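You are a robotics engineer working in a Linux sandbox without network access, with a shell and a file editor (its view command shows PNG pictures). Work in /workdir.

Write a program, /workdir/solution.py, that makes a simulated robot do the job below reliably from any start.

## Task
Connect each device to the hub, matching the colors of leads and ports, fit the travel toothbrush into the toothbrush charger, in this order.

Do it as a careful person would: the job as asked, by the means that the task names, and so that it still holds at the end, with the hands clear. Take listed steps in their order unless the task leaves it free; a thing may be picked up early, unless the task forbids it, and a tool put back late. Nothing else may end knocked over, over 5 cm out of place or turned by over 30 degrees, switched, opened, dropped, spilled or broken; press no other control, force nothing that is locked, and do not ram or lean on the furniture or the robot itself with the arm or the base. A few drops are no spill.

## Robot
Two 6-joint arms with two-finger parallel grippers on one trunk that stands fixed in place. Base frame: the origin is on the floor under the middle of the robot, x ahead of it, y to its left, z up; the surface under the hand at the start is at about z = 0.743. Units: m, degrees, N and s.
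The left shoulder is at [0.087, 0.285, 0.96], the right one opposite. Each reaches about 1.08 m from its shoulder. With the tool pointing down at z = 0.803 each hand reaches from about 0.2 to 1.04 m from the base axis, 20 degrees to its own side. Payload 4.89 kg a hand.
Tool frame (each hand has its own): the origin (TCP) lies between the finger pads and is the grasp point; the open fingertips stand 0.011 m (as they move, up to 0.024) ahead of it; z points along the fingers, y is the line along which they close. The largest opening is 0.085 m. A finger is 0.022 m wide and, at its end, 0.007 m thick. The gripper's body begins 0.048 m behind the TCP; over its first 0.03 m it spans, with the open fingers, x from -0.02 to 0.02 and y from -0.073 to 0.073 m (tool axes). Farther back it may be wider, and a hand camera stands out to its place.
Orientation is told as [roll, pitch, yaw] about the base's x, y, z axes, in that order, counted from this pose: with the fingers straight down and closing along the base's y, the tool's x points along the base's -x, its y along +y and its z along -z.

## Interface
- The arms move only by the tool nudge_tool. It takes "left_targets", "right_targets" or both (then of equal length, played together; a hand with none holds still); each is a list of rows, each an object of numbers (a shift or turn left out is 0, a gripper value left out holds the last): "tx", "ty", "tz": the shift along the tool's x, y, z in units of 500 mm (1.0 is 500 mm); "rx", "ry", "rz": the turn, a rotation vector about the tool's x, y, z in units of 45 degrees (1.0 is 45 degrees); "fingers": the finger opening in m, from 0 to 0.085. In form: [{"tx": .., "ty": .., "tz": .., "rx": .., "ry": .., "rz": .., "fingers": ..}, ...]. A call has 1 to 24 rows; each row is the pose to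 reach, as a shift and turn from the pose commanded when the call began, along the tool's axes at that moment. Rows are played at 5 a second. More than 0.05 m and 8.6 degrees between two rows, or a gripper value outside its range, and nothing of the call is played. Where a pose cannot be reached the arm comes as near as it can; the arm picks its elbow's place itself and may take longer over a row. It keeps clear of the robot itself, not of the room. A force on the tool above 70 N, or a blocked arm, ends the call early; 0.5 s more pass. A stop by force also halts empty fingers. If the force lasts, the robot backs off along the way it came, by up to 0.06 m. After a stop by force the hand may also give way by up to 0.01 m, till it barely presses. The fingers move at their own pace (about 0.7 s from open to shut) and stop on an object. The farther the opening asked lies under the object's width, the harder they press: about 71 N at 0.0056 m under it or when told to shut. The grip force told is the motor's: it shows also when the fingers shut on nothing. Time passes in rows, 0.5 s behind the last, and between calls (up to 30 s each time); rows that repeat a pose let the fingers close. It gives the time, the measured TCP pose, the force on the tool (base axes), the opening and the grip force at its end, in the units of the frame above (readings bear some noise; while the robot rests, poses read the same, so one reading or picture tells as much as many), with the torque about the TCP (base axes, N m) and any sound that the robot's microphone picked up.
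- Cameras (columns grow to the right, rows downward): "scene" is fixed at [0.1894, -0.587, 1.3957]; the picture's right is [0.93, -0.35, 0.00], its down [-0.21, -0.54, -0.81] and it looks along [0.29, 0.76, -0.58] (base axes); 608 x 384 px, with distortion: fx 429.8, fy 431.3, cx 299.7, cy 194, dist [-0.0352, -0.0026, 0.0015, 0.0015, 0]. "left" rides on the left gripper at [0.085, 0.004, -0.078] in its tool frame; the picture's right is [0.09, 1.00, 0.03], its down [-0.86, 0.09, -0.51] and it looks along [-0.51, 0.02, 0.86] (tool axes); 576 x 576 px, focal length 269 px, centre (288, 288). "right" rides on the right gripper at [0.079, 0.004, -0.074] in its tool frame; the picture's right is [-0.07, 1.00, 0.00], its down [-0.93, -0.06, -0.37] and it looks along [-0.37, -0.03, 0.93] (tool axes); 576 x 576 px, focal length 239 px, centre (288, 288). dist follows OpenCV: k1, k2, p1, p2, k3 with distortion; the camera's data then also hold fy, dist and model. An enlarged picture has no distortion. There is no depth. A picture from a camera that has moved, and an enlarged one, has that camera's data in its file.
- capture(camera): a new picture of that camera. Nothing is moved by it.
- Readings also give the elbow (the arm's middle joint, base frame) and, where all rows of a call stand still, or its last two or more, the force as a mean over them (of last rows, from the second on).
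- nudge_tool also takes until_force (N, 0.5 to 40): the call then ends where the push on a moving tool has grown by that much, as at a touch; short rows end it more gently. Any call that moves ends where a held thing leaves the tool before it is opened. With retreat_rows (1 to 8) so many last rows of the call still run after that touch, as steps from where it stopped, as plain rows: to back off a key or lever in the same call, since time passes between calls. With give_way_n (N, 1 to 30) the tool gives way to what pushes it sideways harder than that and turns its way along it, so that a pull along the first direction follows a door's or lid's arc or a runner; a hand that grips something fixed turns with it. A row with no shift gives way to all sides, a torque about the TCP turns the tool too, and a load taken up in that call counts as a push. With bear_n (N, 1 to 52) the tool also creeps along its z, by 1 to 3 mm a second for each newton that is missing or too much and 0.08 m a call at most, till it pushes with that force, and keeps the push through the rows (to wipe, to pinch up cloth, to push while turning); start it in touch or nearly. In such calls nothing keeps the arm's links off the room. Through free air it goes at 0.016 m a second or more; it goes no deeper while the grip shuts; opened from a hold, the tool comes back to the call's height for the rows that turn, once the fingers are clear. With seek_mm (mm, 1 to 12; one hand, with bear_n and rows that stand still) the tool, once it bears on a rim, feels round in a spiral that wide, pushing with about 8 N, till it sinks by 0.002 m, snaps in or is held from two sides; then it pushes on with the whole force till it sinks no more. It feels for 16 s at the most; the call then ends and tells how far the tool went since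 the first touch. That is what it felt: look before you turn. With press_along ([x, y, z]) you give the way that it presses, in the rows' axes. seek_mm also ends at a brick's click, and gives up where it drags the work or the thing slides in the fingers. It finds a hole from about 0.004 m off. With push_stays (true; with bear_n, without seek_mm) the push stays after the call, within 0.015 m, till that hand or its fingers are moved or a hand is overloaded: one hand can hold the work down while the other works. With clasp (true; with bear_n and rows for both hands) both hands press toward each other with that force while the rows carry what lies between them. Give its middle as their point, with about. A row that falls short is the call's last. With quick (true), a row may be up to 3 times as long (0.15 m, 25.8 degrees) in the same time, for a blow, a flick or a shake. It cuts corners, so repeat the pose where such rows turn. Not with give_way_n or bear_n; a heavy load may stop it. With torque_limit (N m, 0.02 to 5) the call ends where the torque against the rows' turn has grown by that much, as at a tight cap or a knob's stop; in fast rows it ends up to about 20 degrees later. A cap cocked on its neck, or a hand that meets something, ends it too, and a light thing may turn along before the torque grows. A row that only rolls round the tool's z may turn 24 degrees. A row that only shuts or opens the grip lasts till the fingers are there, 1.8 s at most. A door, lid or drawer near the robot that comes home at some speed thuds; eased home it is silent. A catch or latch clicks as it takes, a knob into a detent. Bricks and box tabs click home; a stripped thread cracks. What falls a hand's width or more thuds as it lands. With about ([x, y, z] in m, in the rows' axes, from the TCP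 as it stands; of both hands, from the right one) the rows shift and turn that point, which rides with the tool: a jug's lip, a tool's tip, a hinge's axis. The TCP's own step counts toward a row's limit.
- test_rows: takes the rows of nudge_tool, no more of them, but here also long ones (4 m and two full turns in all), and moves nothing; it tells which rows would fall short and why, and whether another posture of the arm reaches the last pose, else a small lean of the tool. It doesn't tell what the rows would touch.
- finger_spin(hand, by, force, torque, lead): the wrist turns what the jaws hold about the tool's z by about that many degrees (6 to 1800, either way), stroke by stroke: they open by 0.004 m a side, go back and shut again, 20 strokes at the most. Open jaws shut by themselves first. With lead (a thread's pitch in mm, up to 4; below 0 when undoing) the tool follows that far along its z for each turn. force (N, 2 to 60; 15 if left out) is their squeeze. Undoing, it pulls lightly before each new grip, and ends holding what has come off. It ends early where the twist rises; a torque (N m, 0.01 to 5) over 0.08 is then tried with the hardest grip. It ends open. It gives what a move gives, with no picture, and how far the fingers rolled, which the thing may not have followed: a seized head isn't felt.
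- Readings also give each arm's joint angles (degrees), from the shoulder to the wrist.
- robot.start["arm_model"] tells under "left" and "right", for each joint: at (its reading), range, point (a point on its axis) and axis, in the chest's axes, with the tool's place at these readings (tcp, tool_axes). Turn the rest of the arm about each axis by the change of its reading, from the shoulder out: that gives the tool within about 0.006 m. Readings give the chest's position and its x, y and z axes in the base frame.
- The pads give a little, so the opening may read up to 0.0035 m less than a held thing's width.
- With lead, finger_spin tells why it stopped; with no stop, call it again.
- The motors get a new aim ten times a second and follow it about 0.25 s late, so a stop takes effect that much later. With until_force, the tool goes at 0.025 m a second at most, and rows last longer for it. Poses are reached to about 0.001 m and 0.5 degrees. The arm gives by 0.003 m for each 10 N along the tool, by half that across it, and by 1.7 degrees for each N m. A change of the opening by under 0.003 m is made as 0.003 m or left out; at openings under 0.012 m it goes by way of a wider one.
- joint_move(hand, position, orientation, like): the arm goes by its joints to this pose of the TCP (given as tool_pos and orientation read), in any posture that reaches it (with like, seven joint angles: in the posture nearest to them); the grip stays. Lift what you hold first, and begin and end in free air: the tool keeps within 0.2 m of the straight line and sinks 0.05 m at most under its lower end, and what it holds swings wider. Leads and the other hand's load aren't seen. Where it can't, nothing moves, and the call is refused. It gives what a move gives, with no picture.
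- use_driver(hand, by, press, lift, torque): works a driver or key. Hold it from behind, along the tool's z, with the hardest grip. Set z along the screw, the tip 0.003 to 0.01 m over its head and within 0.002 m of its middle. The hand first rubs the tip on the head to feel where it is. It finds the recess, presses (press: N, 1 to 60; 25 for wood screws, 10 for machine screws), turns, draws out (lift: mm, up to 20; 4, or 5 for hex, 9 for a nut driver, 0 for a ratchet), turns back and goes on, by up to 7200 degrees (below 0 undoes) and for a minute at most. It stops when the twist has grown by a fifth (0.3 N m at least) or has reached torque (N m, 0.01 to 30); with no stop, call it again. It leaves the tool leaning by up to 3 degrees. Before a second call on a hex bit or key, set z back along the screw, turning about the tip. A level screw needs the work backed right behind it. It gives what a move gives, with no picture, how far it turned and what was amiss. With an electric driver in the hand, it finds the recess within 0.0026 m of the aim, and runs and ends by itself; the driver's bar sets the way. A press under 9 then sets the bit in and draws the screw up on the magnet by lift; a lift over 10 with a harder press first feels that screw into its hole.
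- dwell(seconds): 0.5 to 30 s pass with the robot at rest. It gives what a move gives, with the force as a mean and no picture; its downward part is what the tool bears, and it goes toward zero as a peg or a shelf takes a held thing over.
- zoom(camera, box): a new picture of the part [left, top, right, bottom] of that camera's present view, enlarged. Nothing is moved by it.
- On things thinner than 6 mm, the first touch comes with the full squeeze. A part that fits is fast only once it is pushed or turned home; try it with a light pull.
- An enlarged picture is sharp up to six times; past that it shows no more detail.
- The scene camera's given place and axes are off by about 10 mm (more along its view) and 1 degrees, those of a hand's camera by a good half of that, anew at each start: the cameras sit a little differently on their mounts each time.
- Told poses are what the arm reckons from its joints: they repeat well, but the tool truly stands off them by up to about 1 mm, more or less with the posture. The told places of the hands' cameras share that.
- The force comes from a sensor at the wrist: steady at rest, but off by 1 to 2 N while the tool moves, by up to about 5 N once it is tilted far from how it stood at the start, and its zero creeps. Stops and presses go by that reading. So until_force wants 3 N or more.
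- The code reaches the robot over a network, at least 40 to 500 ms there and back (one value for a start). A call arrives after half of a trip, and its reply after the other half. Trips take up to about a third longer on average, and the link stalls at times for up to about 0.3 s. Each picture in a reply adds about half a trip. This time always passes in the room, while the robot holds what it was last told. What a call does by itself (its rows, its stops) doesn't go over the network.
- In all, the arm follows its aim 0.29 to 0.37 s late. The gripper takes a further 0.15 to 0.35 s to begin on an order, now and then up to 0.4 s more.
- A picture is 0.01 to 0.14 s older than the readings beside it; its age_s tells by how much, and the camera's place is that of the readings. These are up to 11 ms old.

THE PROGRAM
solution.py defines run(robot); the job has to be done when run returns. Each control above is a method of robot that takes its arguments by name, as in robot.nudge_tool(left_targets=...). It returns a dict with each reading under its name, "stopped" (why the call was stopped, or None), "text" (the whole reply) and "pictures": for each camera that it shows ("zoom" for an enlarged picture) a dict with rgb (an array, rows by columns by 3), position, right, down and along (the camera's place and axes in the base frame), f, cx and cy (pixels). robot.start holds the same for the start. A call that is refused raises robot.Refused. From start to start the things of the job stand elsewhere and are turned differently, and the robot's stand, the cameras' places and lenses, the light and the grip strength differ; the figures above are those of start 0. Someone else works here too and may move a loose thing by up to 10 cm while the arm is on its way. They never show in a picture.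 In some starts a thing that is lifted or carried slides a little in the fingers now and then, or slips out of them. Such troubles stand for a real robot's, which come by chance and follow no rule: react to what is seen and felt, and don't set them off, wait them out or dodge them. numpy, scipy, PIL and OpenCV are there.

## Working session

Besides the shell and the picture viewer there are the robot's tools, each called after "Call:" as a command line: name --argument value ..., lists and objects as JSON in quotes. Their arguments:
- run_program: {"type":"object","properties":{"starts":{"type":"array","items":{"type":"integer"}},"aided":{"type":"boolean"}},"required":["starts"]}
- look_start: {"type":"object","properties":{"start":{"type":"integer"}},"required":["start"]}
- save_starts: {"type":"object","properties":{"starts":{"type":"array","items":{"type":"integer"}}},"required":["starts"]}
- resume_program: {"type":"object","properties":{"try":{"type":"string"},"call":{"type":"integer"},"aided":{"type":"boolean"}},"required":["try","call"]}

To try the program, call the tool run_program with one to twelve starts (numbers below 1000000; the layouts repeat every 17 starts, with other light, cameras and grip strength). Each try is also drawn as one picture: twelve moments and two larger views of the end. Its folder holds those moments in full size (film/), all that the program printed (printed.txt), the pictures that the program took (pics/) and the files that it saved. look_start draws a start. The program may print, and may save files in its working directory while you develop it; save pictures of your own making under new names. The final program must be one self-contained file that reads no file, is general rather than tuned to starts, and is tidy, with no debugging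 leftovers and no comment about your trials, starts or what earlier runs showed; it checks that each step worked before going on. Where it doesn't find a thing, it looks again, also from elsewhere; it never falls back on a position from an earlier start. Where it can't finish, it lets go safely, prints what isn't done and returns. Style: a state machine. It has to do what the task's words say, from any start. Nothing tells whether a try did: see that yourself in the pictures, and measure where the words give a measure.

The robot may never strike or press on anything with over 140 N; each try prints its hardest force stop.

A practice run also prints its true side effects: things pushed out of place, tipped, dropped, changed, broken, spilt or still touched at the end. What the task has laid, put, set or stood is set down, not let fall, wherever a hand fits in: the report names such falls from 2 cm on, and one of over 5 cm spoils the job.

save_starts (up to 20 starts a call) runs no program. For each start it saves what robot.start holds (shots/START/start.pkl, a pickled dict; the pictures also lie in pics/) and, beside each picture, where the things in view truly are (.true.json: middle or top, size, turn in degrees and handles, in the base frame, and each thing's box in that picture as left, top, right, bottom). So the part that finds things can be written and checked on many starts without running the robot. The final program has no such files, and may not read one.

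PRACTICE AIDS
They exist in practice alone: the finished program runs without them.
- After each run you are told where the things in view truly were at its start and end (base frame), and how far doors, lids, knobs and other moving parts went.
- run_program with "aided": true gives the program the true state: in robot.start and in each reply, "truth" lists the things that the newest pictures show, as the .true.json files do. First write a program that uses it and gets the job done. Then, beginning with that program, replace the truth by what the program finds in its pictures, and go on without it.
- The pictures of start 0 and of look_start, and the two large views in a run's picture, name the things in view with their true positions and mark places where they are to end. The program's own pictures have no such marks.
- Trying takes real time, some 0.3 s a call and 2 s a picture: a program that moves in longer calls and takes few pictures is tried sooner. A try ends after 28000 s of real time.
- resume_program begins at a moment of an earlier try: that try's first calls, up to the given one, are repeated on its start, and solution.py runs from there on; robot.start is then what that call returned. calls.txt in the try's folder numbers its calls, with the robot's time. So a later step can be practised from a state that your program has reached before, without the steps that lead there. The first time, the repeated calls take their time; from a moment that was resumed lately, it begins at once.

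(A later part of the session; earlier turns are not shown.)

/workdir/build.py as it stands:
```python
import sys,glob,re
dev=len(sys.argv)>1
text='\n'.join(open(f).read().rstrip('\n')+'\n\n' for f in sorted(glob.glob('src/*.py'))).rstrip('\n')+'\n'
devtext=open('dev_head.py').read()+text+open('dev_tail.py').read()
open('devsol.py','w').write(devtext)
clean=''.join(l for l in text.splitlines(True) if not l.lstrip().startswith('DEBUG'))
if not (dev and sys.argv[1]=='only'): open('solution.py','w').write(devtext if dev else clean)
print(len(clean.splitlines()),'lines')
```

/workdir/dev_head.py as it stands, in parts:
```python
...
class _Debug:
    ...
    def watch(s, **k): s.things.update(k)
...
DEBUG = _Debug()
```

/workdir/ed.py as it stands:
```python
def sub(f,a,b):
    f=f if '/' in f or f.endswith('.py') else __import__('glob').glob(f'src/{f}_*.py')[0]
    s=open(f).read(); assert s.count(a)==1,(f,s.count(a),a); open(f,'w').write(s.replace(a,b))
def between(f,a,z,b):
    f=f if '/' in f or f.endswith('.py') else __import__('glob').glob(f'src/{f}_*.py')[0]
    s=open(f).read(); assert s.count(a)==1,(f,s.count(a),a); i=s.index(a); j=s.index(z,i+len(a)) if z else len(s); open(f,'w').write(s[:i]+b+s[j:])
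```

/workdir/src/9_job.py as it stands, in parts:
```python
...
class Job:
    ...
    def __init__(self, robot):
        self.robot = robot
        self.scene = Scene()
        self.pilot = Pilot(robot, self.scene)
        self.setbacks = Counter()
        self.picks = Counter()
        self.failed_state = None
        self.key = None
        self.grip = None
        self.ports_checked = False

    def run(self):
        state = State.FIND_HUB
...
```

```bash
cd /workdir && python3 - <<'E'
from ed import *
sub('9',"        self.ports_checked = False\n","        self.ports_checked = False\n        DEBUG.watch(scene=self.scene, pilot=self.pilot, job=self)\n")
E
python3 build.py dev; cat replay.py showfits.py; ls; ls runs 2>/dev/null | tail -20
```

```text
1850 lines
import sys,pickle,numpy as np,cv2,glob
import json
def records(run):
    files={c:iter(sorted(glob.glob(f'runs/{run}/pics/*_{c}.png'),key=lambda f:int(f.split('/')[-1].split('_')[0]))) for c in ('left','right','scene','zoom')}
    for line in open(glob.glob(f'runs/{run}/**/rec.txt',recursive=True)[0]):
        rec=json.loads(line)
        for c,p in rec[2]['pictures'].items(): p['file']=next(files[c],None)
        yield rec
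def decode(r):
    r=dict(r); r['pictures']={k:dict(p) for k,p in r['pictures'].items()}
    for p in r['pictures'].values():
        if p['file'] is None: raise End('no more pictures')
        im=cv2.imread(p['file'])[:,:,::-1]
        if int(im.sum())!=p['rgb']: print('picture differs',p['file'])
        p['rgb']=im
    return r
class End(BaseException): pass
class Fake:
    fake=True
    class Refused(Exception): pass
    def __init__(s,run,stop=None):
        s.it=records(run); s.start=decode(next(s.it)[2]); s.n=0; s.stop=stop
    def __getattr__(s,name):
        def call(**kw):
            s.n+=1
            if s.stop and s.n>s.stop: raise End('stop')
            rec=next(s.it,None)
            if rec is None or rec[0]!=name: raise End(f'diverged at {s.n}: {name} vs {rec and rec[0]}')
            return decode(rec[2])
        return call
def replay(run,stop=None):
    import devsol
    devsol.DEBUG.n=0; devsol.DEBUG.truth.clear()
    try: devsol.run(Fake(run,stop))
    except End as e: print(e)
    return devsol.DEBUG.things
if __name__=='__main__': replay(sys.argv[1],int(sys.argv[2]) if len(sys.argv)>2 else None)
# showfits.py RUN FROM TO [size] [cols]: overlay of all fits made between these calls
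import sys,numpy as np,cv2,replay,devsol,os
from devsol import *
def draw(n,body,view,screens,size,crop=None):
    im=np.ascontiguousarray(np.clip(255*(np.clip(view.rgb,0,255)/255)**0.8,0,255).astype(np.uint8)[:,:,::-1]); k=1; o=np.zeros(2)
    if crop:
        c=view.project(place(body.pose)); h=min(crop/view.pixel_size(place(body.pose)),288); o=c-h; k=size/2/h
    else: k=size/576
    im=cv2.warpAffine(im,np.array([[k,0,-k*o[0]],[0,k,-k*o[1]]]),(size,size),flags=cv2.INTER_CUBIC)
    for col,pts,px,nm in outline_samples(body,view,screens):
        for p in px: cv2.circle(im,tuple(np.round((p-o)*k*8).astype(int).tolist()),6,(255,0,255),-1,cv2.LINE_AA,3)
    sup=sight_edges(body,[view],0.0015,screens)[1]
    cv2.putText(im,f"{n} {getattr(body.shape,'kind','')} {sup:.2f}",(3,14),0,0.5,(0,255,255),1); return im
def sheet(ims,cols,out='v/t.png'):
    while len(ims)%cols: ims.append(ims[0]*0)
    cv2.imwrite(out,np.vstack([np.hstack(ims[k:k+cols]) for k in range(0,len(ims),cols)]))
if __name__=='__main__':
    a,b=int(sys.argv[2]),int(sys.argv[3]); size=int(sys.argv[4]) if len(sys.argv)>4 else 300; cols=int(sys.argv[5]) if len(sys.argv)>5 else 6
    ims=[]
    def hook(body,views,screens):
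        if a<=DEBUG.n<=b: ims.extend(draw(DEBUG.n,body,v,screens,size,float(os.environ.get('CROP',0.035))) for v in views)
    DEBUG.fit=hook; DEBUG.out=open('/tmp/replay.txt','w')
    replay.replay(sys.argv[1],b); print(len(ims)); sheet(ims[:60],cols)
an1.py
an2.py
an3.py
an4.py
an5.py
build.py
cal.pkl
dev_head.py
dev_tail.py
devsol.py
dry.py
ed.py
job_stage1.py
lay.py
lib0.py
mont.py
mont2.py
pics
replay.py
runs
shots
showfits.py
solution.py
src
start0
t1.py
t2.py
t3.py
t4.py
tile.py
v
003_start0
005_start16
005_start3
005_start6
006_start16
007_start16
008_start17
008_start24
008_start30
008_start33
009_start33
010_start17
010_start20
010_start33
011_start34
011_start35
011_start39
011_start41
011_start44
011_start46
```

Call:
run_program --starts '[2,4,6]' --aided true

```text
start 2: the program ran to its end; ended at 1679 s after 1094 calls; force stops 0; side effects: none; picture: runs/012_start2/film.png
truly, at the start (base frame, m): green lead middle [0.478, 0.273, 0.751]; green flat plug middle [0.641, 0.334, 0.754], turned -99.0 degrees; green round plug middle [0.532, 0.179, 0.755], turned -76.0 degrees; orange lead middle [0.463, -0.22, 0.751]; orange flat plug middle [0.562, -0.129, 0.754], turned -96.0 degrees; orange round plug middle [0.581, -0.281, 0.755], turned -62.0 degrees; blue lead middle [0.505, 0.109, 0.751]; blue flat plug middle [0.602, 0.223, 0.754], turned -80.0 degrees; blue round plug middle [0.637, 0.036, 0.755], turned -80.0 degrees; travel toothbrush middle [0.714, -0.3, 0.838], turned -74.0 degrees; toothbrush charger top [0.745, 0.2, 0.798], turned -88.0 degrees
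truly, at the end (base frame, m): green lead middle [0.478, 0.273, 0.751]; green flat plug middle [0.641, 0.334, 0.754], turned -99.0 degrees; green round plug middle [0.532, 0.179, 0.755], turned -76.0 degrees; orange lead middle [0.463, -0.22, 0.751]; orange flat plug middle [0.562, -0.129, 0.754], turned -96.0 degrees; orange round plug middle [0.581, -0.281, 0.755], turned -62.0 degrees; blue lead middle [0.505, 0.109, 0.751]; blue flat plug middle [0.602, 0.223, 0.754], turned -80.0 degrees; blue round plug middle [0.637, 0.036, 0.755], turned -80.0 degrees; travel toothbrush middle [0.714, -0.3, 0.838], turned -74.0 degrees; toothbrush charger top [0.745, 0.2, 0.798], turned -88.0 degrees
Not done: the orange flat plug is not in its port.
Not done: the orange round plug is not in its port.
Not done: the green flat plug is not in its port.
Not done: the green round plug is not in its port.
Not done: the blue flat plug is not in its port.
Not done: the blue round plug is not in its port.
Not done: the toothbrush is not in its charger.

start 4: the program ran to its end; ended at 1807 s after 1098 calls; force stops 0; side effects: none; picture: runs/012_start4/film.png
truly, at the start (base frame, m): green lead middle [0.321, 0.315, 0.735]; green flat plug middle [0.478, 0.371, 0.741], turned -91.0 degrees; green round plug middle [0.394, 0.216, 0.741], turned -114.0 degrees; orange lead middle [0.419, -0.057, 0.737]; orange flat plug middle [0.568, -0.034, 0.742], turned -122.0 degrees; orange round plug middle [0.471, -0.197, 0.741], turned -121.0 degrees; blue lead middle [0.435, 0.071, 0.738]; blue flat plug middle [0.488, 0.213, 0.741], turned -59.0 degrees; blue round plug middle [0.584, 0.049, 0.741], turned -59.0 degrees; travel toothbrush middle [0.611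, -0.127, 0.818], turned -74.0 degrees; toothbrush charger top [0.653, 0.332, 0.78], turned -87.0 degrees
truly, at the end (base frame, m): green lead middle [0.321, 0.315, 0.735]; green flat plug middle [0.478, 0.371, 0.741], turned -91.0 degrees; green round plug middle [0.394, 0.216, 0.741], turned -114.0 degrees; orange lead middle [0.419, -0.057, 0.737]; orange flat plug middle [0.568, -0.034, 0.742], turned -122.0 degrees; orange round plug middle [0.471, -0.197, 0.741], turned -121.0 degrees; blue lead middle [0.435, 0.071, 0.738]; blue flat plug middle [0.488, 0.213, 0.741], turned -59.0 degrees; blue round plug middle [0.584, 0.049, 0.741], turned -59.0 degrees; travel toothbrush middle [0.611, -0.127, 0.818], turned -74.0 degrees; toothbrush charger top [0.653, 0.332, 0.78], turned -87.0 degrees
Not done: the orange flat plug is not in its port.
Not done: the orange round plug is not in its port.
Not done: the green flat plug is not in its port.
Not done: the green round plug is not in its port.
Not done: the blue flat plug is not in its port.
Not done: the blue round plug is not in its port.
Not done: the toothbrush is not in its charger.

start 6: the program ran to its end; ended at 978 s after 458 calls; force stops 0; side effects: none; picture: runs/012_start6/film.png
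truly, at the start (base frame, m): green lead middle [0.363, 0.319, 0.75]; green flat plug middle [0.498, 0.395, 0.754], turned -88.0 degrees; green round plug middle [0.453, 0.193, 0.754], turned -113.0 degrees; orange lead middle [0.299, -0.14, 0.747]; orange flat plug middle [0.381, 0.017, 0.754], turned -55.0 degrees; orange round plug middle [0.421, -0.203, 0.754], turned -70.0 degrees; blue lead middle [0.36, -0.043, 0.751]; blue flat plug middle [0.43, 0.098, 0.754], turned -52.0 degrees; blue round plug middle [0.501, -0.143, 0.754], turned -85.0 degrees; travel toothbrush middle [0.766, -0.231, 0.829], turned -112.0 degrees; toothbrush charger top [0.613, 0.184, 0.793], turned -84.0 degrees
truly, at the end (base frame, m): green lead middle [0.476, 0.058, 0.775]; green flat plug middle [0.586, 0.005, 0.772], turned -84.0 degrees; green round plug middle [0.567, 0.179, 0.772], turned -84.0 degrees; orange lead middle [0.499, 0.141, 0.763]; orange flat plug middle [0.581, 0.051, 0.772], turned -84.0 degrees; orange round plug middle [0.553, 0.308, 0.772], turned -83.0 degrees; blue lead middle [0.483, -0.114, 0.757]; blue flat plug middle [0.59, -0.042, 0.773], turned -84.0 degrees; blue round plug middle [0.606, -0.179, 0.772], turned -84.0 degrees; travel toothbrush middle [0.761, -0.278, 0.829], turned -132.0 degrees; toothbrush charger top [0.613, 0.184, 0.793], turned -84.0 degrees
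INSERT_PLUG: the right hand fell short of its goal
PICK_PLUG: the blue flat plug is not where it was seen
PICK_PLUG: the fingers did not close on the thing alone
PICK_PLUG: the blue flat plug is not where it was seen
PICK_PLUG: the fingers did not close on the thing alone
PICK_PLUG: the blue flat plug is not where it was seen
PICK_PLUG: the blue flat plug is not where it was seen
CHOOSE: no loose plug can be found and taken
CHOOSE: no loose plug can be found and taken
CHOOSE: no loose plug can be found and taken
CHOOSE: no loose plug can be found and taken
CHOOSE: no loose plug can be found and taken
CHOOSE: no loose plug can be found and taken
CHOOSE: no loose plug can be found and taken
Not done: the blue flat plug is not in its port.
Not done: the toothbrush is not in its charger.
```

```bash
cd /workdir; wc -l runs/012_start*/log.txt; cut -c1-220 runs/012_start2/log.txt | grep -v '>> ' | head -40
```

```text
  402 runs/012_start2/log.txt
  402 runs/012_start4/log.txt
  397 runs/012_start6/log.txt
 1201 total
[0 0s] == FIND_HUB 
[6 8s] == CALIBRATE 
[48 75s] hub <[719.8, 22.8, 758.0] ylr [2.3, -0.0, -0.0] sc 0.924 sup 0.97> bias [-0.1839, -0.6683, 0.211]
[48 75s] == FIND_DEVICES 
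[72 108s] rim {orange: 0.01806, green: 0.4181, blue: 0.0063}
[72 108s] == FIND_BRUSH 
[74 110s]    brush guess <[712.8, -300.8, 819.4] ylr [-0.0, 1.0, 0.1] sc 1.005 sup 0.49>
[80 120s]    brush <[713.3, -300.9, 820.3] ylr [-0.0, 0.1, -0.1] sc 1.016 sup 0.87>
[80 120s] brush ERR [-0.7, -0.9, -0.9] -16 tilt 0
[80 120s] == SURVEY 
[85 128s] == FIND_BRUSH 
[87 130s]    brush guess <[713.3, -300.8, 819.3] ylr [-0.0, 0.8, 0.0] sc 1.000 sup 0.64>
[93 140s]    brush <[713.2, -300.9, 820.1] ylr [0.0, 0.5, 0.1] sc 1.013 sup 0.79>
[93 140s] brush ERR [-0.9, -0.9, -1.2] -16 tilt 0
[93 140s] == SURVEY 
[98 148s] == FIND_BRUSH 
[100 150s]    brush guess <[713.3, -300.8, 819.3] ylr [0.0, 0.9, -0.0] sc 0.999 sup 0.64>
[106 160s]    brush <[713.2, -301.0, 820.2] ylr [0.0, 0.2, 0.3] sc 1.016 sup 0.82>
[106 160s] brush ERR [-0.8, -1.1, -1.1] -16 tilt 0
[106 160s] == SURVEY 
[111 168s] == FIND_BRUSH 
[113 170s]    brush guess <[713.5, -300.8, 819.3] ylr [-0.0, 0.9, 0.0] sc 1.000 sup 0.63>
[119 180s]    brush <[713.2, -300.9, 819.9] ylr [-0.0, 0.1, -0.0] sc 1.016 sup 0.86>
[119 180s] brush ERR [-0.8, -0.9, -1.3] -16 tilt 0
[119 180s] == SURVEY 
[124 188s] == FIND_BRUSH 
[126 190s]    brush guess <[713.5, -300.7, 819.3] ylr [0.0, 0.9, -0.0] sc 1.000 sup 0.65>
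[132 200s]    brush <[713.2, -300.8, 820.1] ylr [0.0, 0.1, 0.1] sc 1.016 sup 0.86>
[132 200s] brush ERR [-0.8, -0.8, -1.1] -16 tilt 0
[132 200s] == SURVEY 
[137 208s] == FIND_BRUSH 
[139 210s]    brush guess <[713.5, -300.8, 819.3] ylr [-0.0, 1.0, 0.0] sc 0.999 sup 0.63>
[145 220s]    brush <[713.3, -300.9, 820.0] ylr [0.0, 0.3, 0.1] sc 1.016 sup 0.84>
[145 220s] brush ERR [-0.8, -0.9, -1.2] -16 tilt 0
[145 220s] == SURVEY 
[150 227s] == FIND_BRUSH 
[152 230s]    brush guess <[713.6, -300.5, 819.3] ylr [-0.0, 1.0, 0.1] sc 1.000 sup 0.65>
[158 240s]    brush <[713.3, -300.8, 820.3] ylr [0.0, 0.2, 0.1] sc 1.017 sup 0.82>
[158 240s] brush ERR [-0.7, -0.9, -0.9] -16 tilt 0
[158 240s] == SURVEY 
```

```bash
cd /workdir && cut -c1-230 runs/012_start6/log.txt | grep -v 'cand\|brush guess' | sed -n 1,150p
```

```text
[0 0s] == FIND_HUB 
[6 8s] == CALIBRATE 
[48 80s] hub <[598.8, 6.3, 758.2] ylr [6.1, -0.0, 0.0] sc 0.933 sup 0.98> bias [-0.063, 0.0669, 0.3178]
[48 80s] == FIND_DEVICES 
[72 115s] rim {orange: 0.01328, green: 0.3603, blue: 0.008235}
[72 115s] == FIND_BRUSH 
[80 128s]    brush <[765.7, -230.7, 813.2] ylr [0.0, -0.1, 0.0] sc 0.916 sup 0.81>
[80 128s] brush ERR [-0.3, 0.3, -0.7] 22 tilt 0
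[80 128s] == SURVEY 
[85 136s] survey {of: (0.96 [0.2, 0.3, 0.1] 0), or: (0.88 [-0.0, 0.1, 0.2] -1), gf: (0.91 [0.9, 0.5, -0.2] -1), gr: (0.96 [0.5, 1.1, 0.4] 1), bf: (0.93 [-0.1, 0.9, -0.3] 1), br: (0.78 [-0.3, -0.6, 0.2] -3)} missing () {o: 0.41, g:
[85 136s] == CHOOSE 
[85 136s] ranks {(orange flat): 0.3538, (orange round): 1.931, (green flat): 0.9375, (green round): 0.3136, (blue flat): 0.4341, (blue round): 0.3143}
[85 136s] == PICK_PLUG (green round)
[91 150s] inspect (green round) <[454.0, 193.6, 753.9] ylr [-23.1, -0.1, 1.8] sc 0.926 sup 0.92> ERR [1.0, 0.6, -0.1] -0 tilt 90
[91 150s] grip left [-10.2, 0.0, 22.0] ylr [-0.0, 25.1, -0.0] open 0.02404 direct True cost 0 gap 0.04578
[94 157s] hover [0.2, -0.6, -0.1] ylr [-0.3, 0.9, 0.0] 0.9745
[96 162s] closed 0.012 for 0.01204 force [0.7, 0.2, 1.3] [-0.2, 0.0, 0.2] ylr [-0.2, -0.1, -0.3]
[96 162s] == INSERT_PLUG (green round)
[96 162s] carry route (0) gap 0.01908
[98 172s] regauge [0.9, -0.1, -1.4] ylr [0.2, 1.9, -0.0] 0.7923
[101 180s]    >> heard: snap
[101 180s]    >> stopped in row 11 (left hand): the force on the tool changed by as much as was asked; the commanded pose now lies on the row's line, as far along as the tool got
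[101 180s]    pushed [0.8786, -0.4173, -0.3791] [-3.0, 0.5, 1.0]
[105 187s] port (green round) [0.4, -0.1, 0.0] ylr [0.2, 0.0, -0.2] 0.9486 home ERR [0.6, -0.0, 0.3] 0 tilt 89
[105 187s] == SURVEY 
[110 193s] survey {of: (0.96 [0.4, 0.5, 0.1] 0), or: (0.92 [0.3, 0.7, 0.4] -0), gf: (0.92 [1.5, 0.5, -0.2] -0), bf: (0.93 [0.0, 1.0, -0.3] 1), br: (0.82 [0.1, -0.2, 0.2] -2)} missing () {o: 0.4, g: 0.43, b: 0.42}
[110 193s] == CHOOSE 
[110 193s] ranks {(orange flat): 0.2378, (orange round): 1.046, (green flat): 0.371, (blue flat): 0.3191, (blue round): 0.2013}
[110 193s] == PICK_PLUG (blue round)
[116 206s] inspect (blue round) <[500.6, -142.3, 754.7] ylr [4.7, -0.8, 4.8] sc 0.915 sup 0.84> ERR [-0.4, 0.7, 0.7] -0 tilt 90
[116 206s] grip right [-10.4, 0.0, 21.8] ylr [0.0, 25.8, -0.0] open 0.0239 direct True cost 0 gap 0.07939
[119 213s] hover [-0.5, -0.6, -0.0] ylr [-0.0, 1.3, 0.5] 0.972
[121 218s] closed 0.012 for 0.0119 force [-0.3, 0.2, 1.0] [0.6, 0.2, 0.1] ylr [0.1, 0.0, -0.2]
[121 218s] == INSERT_PLUG (blue round)
[121 218s] carry route (0) gap 0.01849
[123 227s] regauge [-0.8, -0.3, -0.2] ylr [0.1, 2.2, -0.0] 0.5662
[126 235s]    >> heard: snap
[126 235s]    >> stopped in row 9 (right hand): the force on the tool changed by as much as was asked; the commanded pose now lies on the row's line, as far along as the tool got
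[126 235s]    pushed [-0.7578, -0.2737, 0.475] [-6.6, -0.6, 3.3]
[130 243s] port (blue round) [0.4, 0.3, 0.0] ylr [0.0, 0.2, -0.1] 0.954 home ERR [-0.5, -0.2, 0.4] 0 tilt 90
[130 243s] == SURVEY 
[135 250s] survey {of: (0.97 [0.9, 1.0, 0.4] 1), or: (0.86 [0.2, -0.1, 0.2] -2), gf: (0.92 [1.3, 0.5, -0.2] 0), bf: (0.94 [0.1, 0.6, -0.3] 1)} missing () {o: 0.41, g: 0.43, b: 0.43}
[135 250s] == CHOOSE 
[135 250s] ranks {(orange flat): 0.9116, (orange round): 1.469, (green flat): 0.6386, (blue flat): 0.5434}
[135 250s] == PICK_PLUG (blue flat)
[141 266s] inspect (blue flat) <[431.7, 95.0, 754.5] ylr [58.0, 0.2, -1.1] sc 0.926 sup 0.88> ERR [-0.3, 0.0, 0.5] -0 tilt 90
[141 266s] grip right [-10.1, 0.0, 21.9] ylr [0.0, 24.8, -0.0] open 0.02775 direct True cost 0 gap 0.09381
[144 274s] hover [0.5, -0.5, -0.4] ylr [-0.2, 0.3, 0.1] 0.9749
[146 279s] closed 0.0161 for 0.01575 force [0.0, 0.3, 0.8] [0.5, -0.1, 0.1] ylr [-0.1, 0.0, 0.1]
[146 279s] == INSERT_PLUG (blue flat)
[146 279s] carry route (0) gap 0.01866
[149 294s] regauge [0.4, -0.4, -0.2] ylr [0.1, 0.2, 0.0] 0.7183
[151 300s]    >> stopped in row 18 (right hand): the force on the tool changed by as much as was asked; the commanded pose now lies on the row's line, as far along as the tool got
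[151 300s]    pushed [-1.3776, -0.419, 0.3311] [5.1, 0.1, 0.4]
[152 302s]    >> heard: snap
[152 302s]    pushed [0.017, -0.2031, 0.5023] [-48.2, -10.4, 9.6]
[154 308s] !! SETBACK INSERT_PLUG the right hand fell short of its goal
[154 308s] == RECOVER 
[154 308s] == FIND_BRUSH 
[162 322s]    brush <[765.8, -230.4, 813.0] ylr [0.0, 0.2, 0.1] sc 0.918 sup 0.85>
[162 322s] brush ERR [-0.3, 0.6, -0.9] 22 tilt 0
[162 322s] == SURVEY 
[167 330s] survey {of: (0.97 [0.6, 1.0, 0.1] 1), or: (0.86 [-0.1, 0.2, 0.2] -1), gf: (0.91 [1.3, 0.4, -0.2] -0), bf: (0.77 [5.7, -1.1, -18.5] -0 tilt 88)} missing () {o: 0.41, g: 0.43, b: 0.43}
[167 330s] == CHOOSE 
[167 330s] ranks {(orange flat): 0.8867, (orange round): 0.8414, (green flat): 0.9627, (blue flat): 1.291}
[167 330s] == PICK_PLUG (orange round)
[173 345s] inspect (orange round) <[421.6, -202.5, 753.9] ylr [19.8, 0.1, 0.5] sc 0.930 sup 0.95> ERR [0.6, 0.5, -0.1] -0 tilt 90
[173 345s] grip left [-10.1, 0.0, 22.1] ylr [0.0, 24.9, -0.0] open 0.02409 direct True cost 0 gap 0.05723
[176 353s] hover [0.4, -0.1, -0.1] ylr [0.0, 0.6, 0.1] 0.9762
[178 358s] closed 0.012 for 0.01209 force [0.8, 0.2, 0.4] [-0.2, 0.2, -0.0] ylr [0.1, -0.4, -0.0]
[178 358s] == INSERT_PLUG (orange round)
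[178 358s] carry route (0) gap 0.01907
[182 387s] regauge [0.9, 0.0, 0.1] ylr [0.1, 0.8, -0.1] 0.7871
[184 393s]    >> stopped in row 17 (left hand): the force on the tool changed by as much as was asked; the commanded pose now lies on the row's line, as far along as the tool got
[184 393s]    pushed [-3.77, -0.39, 0.27] [3.0, 0.4, 1.4]
[185 396s]    >> heard: snap
[185 396s]    pushed [0.8395, -0.2953, 0.4854] [-52.6, -2.0, 11.9]
[189 404s] port (orange round) [0.2, 0.1, 0.0] ylr [0.1, -0.0, 0.2] 0.9538 home ERR [0.9, 0.2, -1.1] 0 tilt 88
[189 404s] == SURVEY 
[194 411s] survey {of: (0.93 [0.6, 0.8, 0.4] -1), gf: (0.91 [1.2, 0.4, -0.2] -0), bf: (0.71 [4.3, -1.2, -18.6] -1 tilt 88)} missing () {o: 0.42, g: 0.43, b: 0.43}
[194 411s] == CHOOSE 
[194 411s] ranks {(orange flat): 0.07069, (green flat): 0.2219, (blue flat): 0.4679}
[194 411s] == PICK_PLUG (orange flat)
[200 424s] inspect (orange flat) <[391.8, 111.7, 754.1] ylr [-77.5, -0.7, 0.8] sc 0.932 sup 0.93> ERR [0.8, -0.3, 0.1] -0 tilt 90
[200 424s] grip left [-10.4, 0.0, 21.7] ylr [-0.0, 25.7, 0.0] open 0.02785 direct True cost 0 gap 0.06305
[203 434s] hover [0.7, -0.5, -0.2] ylr [-0.1, 1.4, 0.2] 0.974
[205 438s] closed 0.0161 for 0.01585 force [0.3, -0.9, 4.1] [0.3, 0.1, 0.4] ylr [-0.0, 0.5, -0.0]
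[205 438s] == INSERT_PLUG (orange flat)
[205 438s] carry route (0) gap 0.01911
[208 452s] regauge [0.4, -0.1, -0.0] ylr [-0.2, 0.2, 0.0] 0.6947
[211 460s]    >> heard: snap
[211 460s]    >> stopped in row 10 (left hand): the force on the tool changed by as much as was asked; the commanded pose now lies on the row's line, as far along as the tool got
[211 460s]    pushed [-0.0505, -0.3617, 0.184] [-1.6, -1.1, 0.8]
[215 467s] port (orange flat) [0.5, -0.0, -0.0] ylr [0.0, 0.5, -0.1] 0.8537 home ERR [-0.1, 0.3, 0.4] 0 tilt 91
[215 467s] == SURVEY 
[220 473s] survey {gf: (0.91 [1.3, 0.4, -0.2] -0), bf: (0.53 [-1.0, -1.5, -18.5] -179 tilt 88)} missing () {o: 0.33, g: 0.43, b: 0.64}
[220 473s] == CHOOSE 
[220 473s] ranks {(green flat): 0.7164, (blue flat): 0.9921}
[220 473s] == PICK_PLUG (green flat)
[226 486s] inspect (green flat) <[499.0, 394.6, 754.4] ylr [8.1, -0.2, 1.3] sc 0.926 sup 0.88> ERR [1.0, 0.6, 0.4] 0 tilt 90
[226 486s] grip left [-10.2, 0.0, 21.8] ylr [-0.0, 25.2, -0.0] open 0.02775 direct True cost 0 gap 0.06724
[229 493s] hover [-0.1, -0.1, -0.1] ylr [0.0, 0.6, 0.0] 0.9764
[231 498s] closed 0.0156 for 0.01575 force [0.1, 0.7, 0.6] [-0.5, 0.0, -0.2] ylr [0.5, 0.1, -0.1]
[231 498s] == INSERT_PLUG (green flat)
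[231 498s] carry route (0) gap 0.01952
[234 522s] regauge [-0.1, -0.1, -0.7] ylr [0.1, 2.5, 0.0] 0.8092
[237 531s]    >> heard: snap
[237 531s]    >> stopped in row 10 (left hand): the force on the tool changed by as much as was asked; the commanded pose now lies on the row's line, as far along as the tool got
[237 531s]    pushed [-0.0349, -0.0392, 0.3981] [-3.5, -3.6, 2.2]
[241 538s] port (green flat) [0.3, 0.2, -0.1] ylr [-0.1, 0.2, 0.0] 0.9216 home ERR [-0.2, -0.1, 0.4] 0 tilt 89
[241 538s] == SURVEY 
[246 544s] survey {bf: (0.92 [6.5, -0.8, -18.5] -1 tilt 88)} missing () {o: 0.34, g: 0.38, b: 0.43}
[246 544s] == CHOOSE 
[246 544s] ranks {(blue flat): 0.4011}
[246 544s] == PICK_PLUG (blue flat)
[246 544s] inspect (blue flat) <[596.5, -42.8, 754.5] ylr [5.5, 0.0, 0.0] sc 0.931 sup 0.00> ERR [6.5, -0.8, -18.5] -1 tilt 88
[246 544s] !! SETBACK PICK_PLUG the blue flat plug is not where it was seen
[246 544s] == RECOVER 
[246 544s] == FIND_BRUSH 
[254 560s]    brush <[765.6, -230.4, 813.3] ylr [-0.0, 0.0, -0.1] sc 0.917 sup 0.84>
[254 560s] brush ERR [-0.4, 0.6, -0.6] 22 tilt 0
[254 560s] == SURVEY 
[259 568s] survey {bf: (0.68 [3.5, -0.8, -18.5] -1 tilt 88)} missing () {o: 0.34, g: 0.38, b: 0.42}
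[259 568s] == CHOOSE 
[259 568s] ranks {(blue flat): 0.8012}
[259 568s] == PICK_PLUG (blue flat)
[265 581s] inspect (blue flat) <[590.9, -41.4, 772.7] ylr [5.4, -3.5, 108.7] sc 0.933 sup 0.58> ERR [0.9, 0.6, -0.3] -1 tilt 88
[265 581s] grip right [-14.5, 20.8, 0.0] ylr [28.5, 0.0, -90.0] open 0.02413 direct False cost 10.95 gap 0.01111
[268 588s] hover [0.1, -1.1, -1.4] ylr [-0.9, -0.8, -0.9] 0.4534
[270 593s] closed 0.0161 for 0.01213 force [-0.9, 0.6, -0.1] [-0.1, 0.1, -0.0] ylr [-0.0, -0.3, 0.2]
[271 594s] !! SETBACK PICK_PLUG the fingers did not close on the thing alone
[271 594s] == RECOVER 
[271 594s] == FIND_BRUSH 
[280 612s]    brush <[765.7, -230.6, 813.1] ylr [-0.0, 0.1, -0.1] sc 0.916 sup 0.84>
[280 612s] brush ERR [-0.3, 0.4, -0.8] 22 tilt 0
[280 612s] == SURVEY 
[285 620s] survey {bf: (0.86 [6.1, -2.0, -18.5] -1 tilt 88)} missing () {o: 0.33, g: 0.38, b: 0.43}
[285 620s] == CHOOSE 
[285 620s] ranks {(blue flat): 1.201}
[285 620s] == PICK_PLUG (blue flat)
[285 620s] inspect (blue flat) <[596.1, -43.0, 754.5] ylr [5.4, 0.0, 0.0] sc 0.931 sup 0.00> ERR [6.1, -2.0, -18.5] -1 tilt 88
[285 620s] !! SETBACK PICK_PLUG the blue flat plug is not where it was seen
[285 620s] == RECOVER 
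[285 620s] == FIND_BRUSH 
[293 637s]    brush <[765.7, -230.6, 813.1] ylr [-0.0, 0.1, 0.0] sc 0.917 sup 0.84>
[293 637s] brush ERR [-0.3, 0.4, -0.8] 22 tilt 0
[293 637s] == SURVEY 
[298 645s] survey {bf: (0.66 [3.5, -1.9, -18.5] -2 tilt 88)} missing () {o: 0.34, g: 0.38, b: 0.43}
[298 645s] == CHOOSE 
[298 645s] ranks {(blue flat): 1.601}
```

```bash
cd /workdir && cut -c1-230 runs/012_start6/log.txt | grep -v 'cand\|brush guess' | grep -n -A22 'PICK_BRUSH' | head -60; python3 - <<'E'
import json
L=[json.loads(l) for l in open(__import__('glob').glob('/workdir/runs/012_start6/**/rec.txt',recursive=True)[0])]
for i in list(range(99,105))+list(range(149,157))+list(range(183,189)):
    n,kw,r=L[i]
    s='right' if 'right_targets' in kw else 'left'
    print(i,n,kw,r.get('time_s'),r.get(s+'_tool_pos'),r.get(s+'_ft_force'),r.get(s+'_grip_width'),repr(r['text'][:300]))
E
```

```text
231:[421 889s] == PICK_BRUSH 
232-[421 889s] grip right [-8.7, 0.0, 6.8] ylr [0.0, 52.0, 0.0] open 0.05439 direct True cost 1 gap 0.009744
233-[424 900s] hover [-0.9, -0.2, 0.3] ylr [-0.0, -0.6, 0.1] 0.9562
234-[426 907s] closed 0.0265 for 0.02639 force [0.4, 0.1, 0.5] [-0.3, 0.2, 0.2] ylr [-0.1, 0.0, -0.0]
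235-[426 907s] == PARK_BRUSH 
236-[426 907s] brush route (0) gap 0.03308
237-[428 914s] regauge [-1.3, -0.5, -1.8] ylr [-0.0, 0.1, 0.1] 0.6714
238-[430 920s]    >> stopped in row 11 (right hand): the force on the tool changed by as much as was asked; the commanded pose now lies on the row's line, as far along as the tool got
239-[432 924s] == FIND_BRUSH 
240-[440 939s]    brush <[760.9, -277.6, 813.1] ylr [-0.0, 0.1, -0.2] sc 0.915 sup 0.79>
241-[440 939s] brush ERR [-0.2, 0.5, -0.8] 42 tilt 0
242-[440 939s] == SURVEY 
243-[445 950s] survey {bf: (0.31 [1.4, -10.5, -18.3] 2 tilt 88)} missing () {o: 0.34, g: 0.38, b: 0.43}
244-[445 950s] == CHOOSE 
245-[445 950s] ranks {}
246-[445 950s] !! SETBACK CHOOSE no loose plug can be found and taken
247-[445 950s] == RECOVER 
248-[445 950s] == FIND_BRUSH 
249-[453 968s]    brush <[760.9, -277.7, 813.0] ylr [-0.0, -0.0, -0.0] sc 0.917 sup 0.84>
250-[453 968s] brush ERR [-0.1, 0.3, -0.8] 42 tilt 0
251-[453 968s] == SURVEY 
252-[458 978s] survey {} missing ((blue flat)) {o: 0.34, g: 0.37}
253-[458 978s] == CHOOSE 
99 nudge_tool {'left_targets': 5, 'until_force': 5.0} 173.6 [0.5418, 0.1765, 0.7966] [-0.1, 0.5, -0.3] 0.012 ''
100 nudge_tool {'left_targets': 13, 'until_force': 30.0} 176.9 [0.5529, 0.1774, 0.7963] [-12.4, -3.0, 2.8] 0.012 ''
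101 nudge_tool {'left_targets': 13, 'until_force': 30.0} 179.8 [0.558, 0.1777, 0.7958] [-3.0, 0.5, 1.0] 0.012 "heard: snap\nstopped in row 11 (left hand): the force on the tool changed by as much as was asked; the commanded pose now lies on the row's line, as far along as the tool got"
102 nudge_tool {'left_targets': 2} 181.3 [0.5587, 0.1771, 0.7959] [-0.9, 0.7, 0.7] 0.0239 ''
103 nudge_tool {'left_targets': 13} 184.8 [0.53, 0.1747, 1.0079] [0.5, 0.1, 0.2] 0.0239 ''
104 nudge_tool {'left_targets': 6} 186.7 [0.5814, 0.1842, 1.008] [0.3, 0.2, -0.1] 0.0851 ''
149 zoom {'camera': 'right', 'box': [206, 284, 362, 440]} None None None None '3.69 times; it has an f, cx and cy of its own'
150 nudge_tool {'right_targets': 4, 'until_force': 5.0} 295.8 [0.5664, -0.0432, 0.794] [-0.2, 0.1, 0.7] 0.0161 ''
151 nudge_tool {'right_targets': 24, 'until_force': 30.0} 300.1 [0.5797, -0.0427, 0.7949] [5.1, 0.1, 0.4] 0.0161 "stopped in row 18 (right hand): the force on the tool changed by as much as was asked; the commanded pose now lies on the row's line, as far along as the tool got"
152 nudge_tool {'right_targets': 8, 'press_along': [-0.912090100359843, 0.008112522028268133, 0.40990954589020323], 'bear_n': 52.0} 302.5 [0.5816, -0.0422, 0.7953] [-48.2, -10.4, 9.6] 0.0161 'heard: snap'
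153 nudge_tool {'right_targets': 2} 304.9 [0.5815, -0.0422, 0.7953] [-0.3, 0.1, 0.0] 0.0276 ''
154 nudge_tool {'right_targets': 13} 308.4 [0.5645, -0.0457, 1.0061] [-0.1, 0.6, 0.0] 0.0276 ''
155 nudge_tool {'right_targets': 9} 311.0 [0.671, -0.2446, 1.1679] [0.1, 0.4, 0.2] 0.0851 ''
156 zoom {'camera': 'right', 'box': [180, 142, 390, 352]} None None None None '2.74 times; it has an f, cx and cy of its own'
183 nudge_tool {'left_targets': 4, 'until_force': 5.0} 389.3 [0.5292, 0.3057, 0.7935] [0.4, -0.2, -0.4] 0.012 ''
184 nudge_tool {'left_targets': 24, 'until_force': 30.0} 393.4 [0.5396, 0.3061, 0.7943] [3.0, 0.4, 1.4] 0.012 "stopped in row 17 (left hand): the force on the tool changed by as much as was asked; the commanded pose now lies on the row's line, as far along as the tool got"
185 nudge_tool {'left_targets': 8, 'press_along': [-0.9156505844634655, 0.002315312643684534, 0.4019684645579504], 'bear_n': 52.0} 395.8 [0.5448, 0.3067, 0.7948] [-52.6, -2.0, 11.9] 0.012 'heard: snap'
186 nudge_tool {'left_targets': 2} 398.2 [0.5448, 0.3068, 0.7948] [-0.1, 1.0, 0.1] 0.0239 ''
187 nudge_tool {'left_targets': 13} 401.6 [0.5282, 0.3054, 1.0063] [0.5, -0.5, 0.2] 0.0239 ''
188 nudge_tool {'left_targets': 6} 403.6 [0.5681, 0.3129, 1.0083] [0.0, -0.5, 0.2] 0.0851 ''
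```

View /workdir/runs/012_start6/film.png

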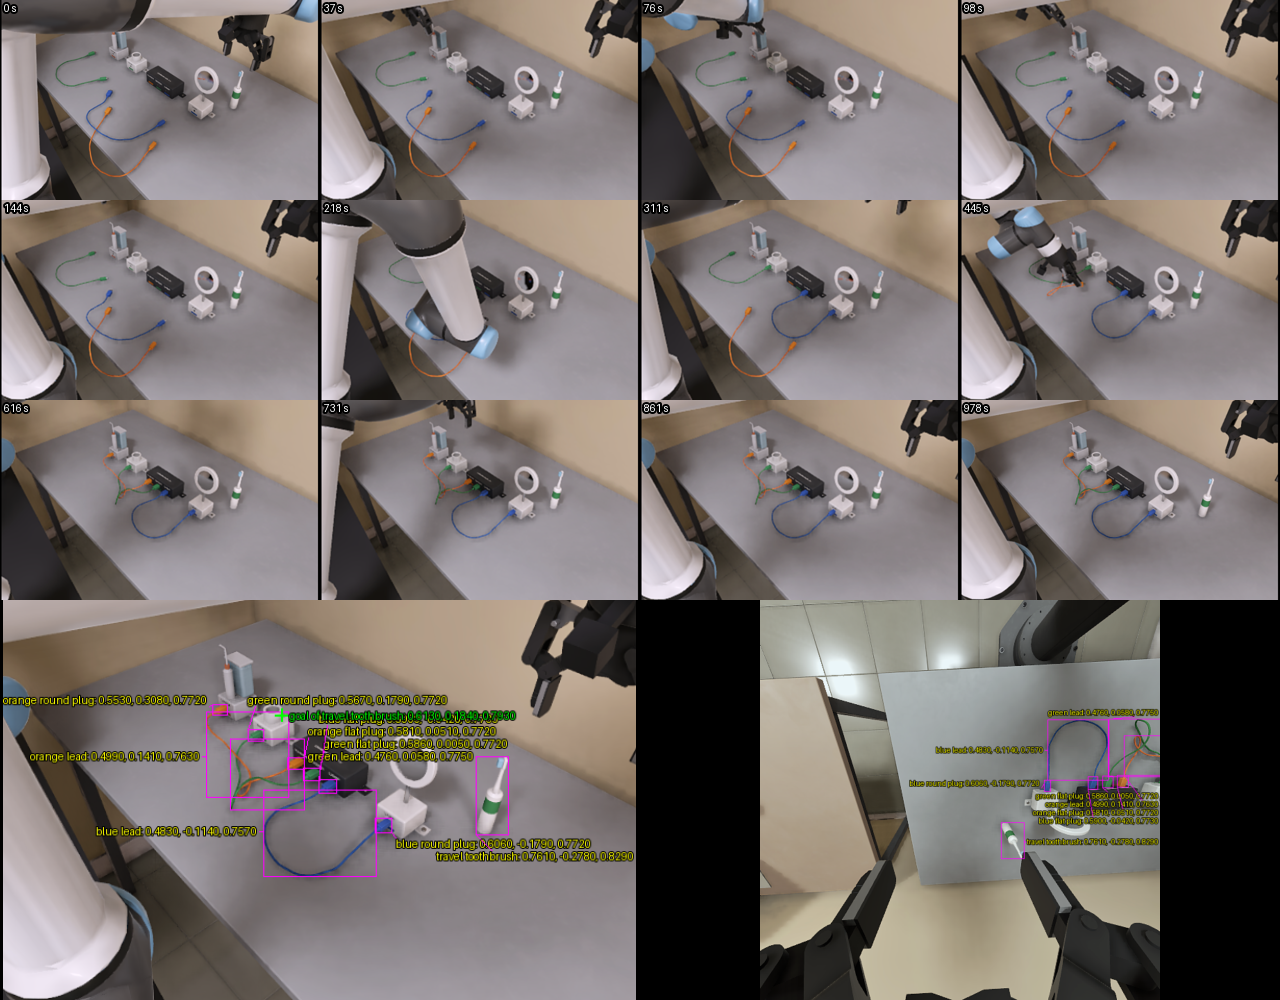

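```bash
cd /workdir && cat > calls.py <<'E'
import json,sys,glob
L=[json.loads(l) for l in open(glob.glob(f'/workdir/runs/{sys.argv[1]}/**/rec.txt',recursive=True)[0])]
s='left'
for rng in sys.argv[2:]:
    a,b=map(int,rng.split('-'))
    for i in range(a,min(b+1,len(L))):
        n,kw,r=L[i]
        if n in('zoom','capture'): print(i,n,kw.get('camera')); continue
        s='right' if 'right_targets' in kw else 'left'
        print(i,{k[:5]:([round(x,2) for x in v] if isinstance(v,list) else v) for k,v in kw.items()},r.get('time_s'),r.get(s+'_tool_pos'),r.get(s+'_orientation'),'F',r.get(s+'_ft_force'),'M',r.get(s+'_moment'),r.get(s+'_grip_width'),r['text'][:110].replace('\n',' | '))
E
python3 calls.py 012_start6 99-104 150-155 183-188 424-432; sed -n 150,156p runs/012_start6/calls.txt | cut -c1-700
```

```text
99 {'left_': 5, 'until': 5.0} 173.6 [0.5418, 0.1765, 0.7966] [0.1, -23.2, 5.9] F [-0.1, 0.5, -0.3] M [-0.06, -0.02, -0.05] 0.012 
100 {'left_': 13, 'until': 30.0} 176.9 [0.5529, 0.1774, 0.7963] [0.1, -22.5, 5.7] F [-12.4, -3.0, 2.8] M [-0.07, 0.25, -0.07] 0.012 
101 {'left_': 13, 'until': 30.0} 179.8 [0.558, 0.1777, 0.7958] [-0.2, -23.2, 6.3] F [-3.0, 0.5, 1.0] M [-0.01, -0.04, -0.02] 0.012 heard: snap | stopped in row 11 (left hand): the force on the tool changed by as much as was asked; the commande
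102 {'left_': 2} 181.3 [0.5587, 0.1771, 0.7959] [-0.1, -23.6, 6.2] F [-0.9, 0.7, 0.7] M [-0.11, -0.07, -0.07] 0.0239 
103 {'left_': 13} 184.8 [0.53, 0.1747, 1.0079] [-0.2, -23.8, 6.2] F [0.5, 0.1, 0.2] M [0.0, 0.09, -0.04] 0.0239 
104 {'left_': 6} 186.7 [0.5814, 0.1842, 1.008] [0.0, -0.3, 6.2] F [0.3, 0.2, -0.1] M [-0.01, 0.05, -0.02] 0.0851 
150 {'right': 4, 'until': 5.0} 295.8 [0.5664, -0.0432, 0.794] [-0.5, -24.7, 5.9] F [-0.2, 0.1, 0.7] M [-0.01, 0.0, 0.01] 0.0161 
151 {'right': 24, 'until': 30.0} 300.1 [0.5797, -0.0427, 0.7949] [0.0, -24.2, 5.6] F [5.1, 0.1, 0.4] M [-0.02, -0.15, 0.02] 0.0161 stopped in row 18 (right hand): the force on the tool changed by as much as was asked; the commanded pose now 
152 {'right': 8, 'press': [-0.91, 0.01, 0.41], 'bear_': 52.0} 302.5 [0.5816, -0.0422, 0.7953] [-0.5, -22.8, 6.4] F [-48.2, -10.4, 9.6] M [-0.23, 0.5, -0.13] 0.0161 heard: snap
153 {'right': 2} 304.9 [0.5815, -0.0422, 0.7953] [-0.5, -22.8, 6.3] F [-0.3, 0.1, 0.0] M [-0.02, -0.05, 0.01] 0.0276 
154 {'right': 13} 308.4 [0.5645, -0.0457, 1.0061] [0.0, -24.6, 6.2] F [-0.1, 0.6, 0.0] M [-0.07, -0.02, -0.03] 0.0276 
155 {'right': 9} 311.0 [0.671, -0.2446, 1.1679] [0.0, -12.0, 5.6] F [0.1, 0.4, 0.2] M [-0.06, 0.03, -0.01] 0.0851 
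183 {'left_': 4, 'until': 5.0} 389.3 [0.5292, 0.3057, 0.7935] [-0.2, -23.9, 6.0] F [0.4, -0.2, -0.4] M [0.03, 0.04, 0.0] 0.012 
184 {'left_': 24, 'until': 30.0} 393.4 [0.5396, 0.3061, 0.7943] [0.4, -23.7, 5.8] F [3.0, 0.4, 1.4] M [0.03, -0.05, 0.0] 0.012 stopped in row 17 (left hand): the force on the tool changed by as much as was asked; the commanded pose now l
185 {'left_': 8, 'press': [-0.92, 0.0, 0.4], 'bear_': 52.0} 395.8 [0.5448, 0.3067, 0.7948] [0.5, -22.1, 5.8] F [-52.6, -2.0, 11.9] M [-0.13, 0.48, 0.0] 0.012 heard: snap
186 {'left_': 2} 398.2 [0.5448, 0.3068, 0.7948] [0.5, -22.1, 5.8] F [-0.1, 1.0, 0.1] M [-0.14, 0.0, -0.08] 0.0239 
187 {'left_': 13} 401.6 [0.5282, 0.3054, 1.0063] [0.2, -23.9, 5.9] F [0.5, -0.5, 0.2] M [0.07, 0.09, 0.0] 0.0239 
188 {'left_': 6} 403.6 [0.5681, 0.3129, 1.0083] [0.1, -0.2, 5.9] F [0.0, -0.5, 0.2] M [0.08, 0.0, -0.01] 0.0851 
424 zoom right
425 {'right': 20, 'until': 5.0} 905.2 [0.762, -0.2387, 0.8194] [0.1, -52.0, 65.9] F [0.6, 0.3, 0.5] M [-0.1, 0.09, 0.06] 0.0547 
426 {'right': 2} 907.1 [0.762, -0.2387, 0.8195] [0.1, -52.0, 65.9] F [0.4, 0.1, 0.5] M [-0.09, 0.06, 0.05] 0.0265 
427 {'right': 16, 'until': 5.0} 914.1 [0.754, -0.2844, 0.8544] [0.1, -52.2, 46.1] F [0.3, 0.5, -0.1] M [-0.12, 0.09, 0.0] 0.0265 
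428 zoom right
429 {'right': 4, 'until': 5.0} 916.6 [0.7543, -0.2842, 0.8292] [0.1, -52.2, 46.1] F [0.5, 0.4, -0.1] M [-0.12, 0.11, 0.03] 0.0265 
430 {'right': 14, 'until': 3.5} 919.5 [0.7548, -0.2836, 0.8221] [-0.8, -51.8, 46.8] F [1.1, 1.0, 1.2] M [-0.11, 0.07, 0.0] 0.0265 stopped in row 11 (right hand): the force on the tool changed by as much as was asked; the commanded pose now 
431 {'right': 2} 921.0 [0.7548, -0.2836, 0.8221] [-0.8, -51.8, 46.8] F [0.6, 0.8, 0.7] M [-0.14, 0.1, 0.0] 0.0547 
432 {'right': 13} 924.5 [0.7165, -0.3229, 1.0081] [-0.8, -51.8, 46.8] F [0.3, 0.7, 0.1] M [-0.09, 0.05, -0.04] 0.0547 
150 295.8 s nudge_tool
151 300.1 s nudge_tool
152 302.5 s nudge_tool
153 304.9 s nudge_tool
154 308.4 s nudge_tool
155 311.0 s nudge_tool
156 311.2 s zoom
```

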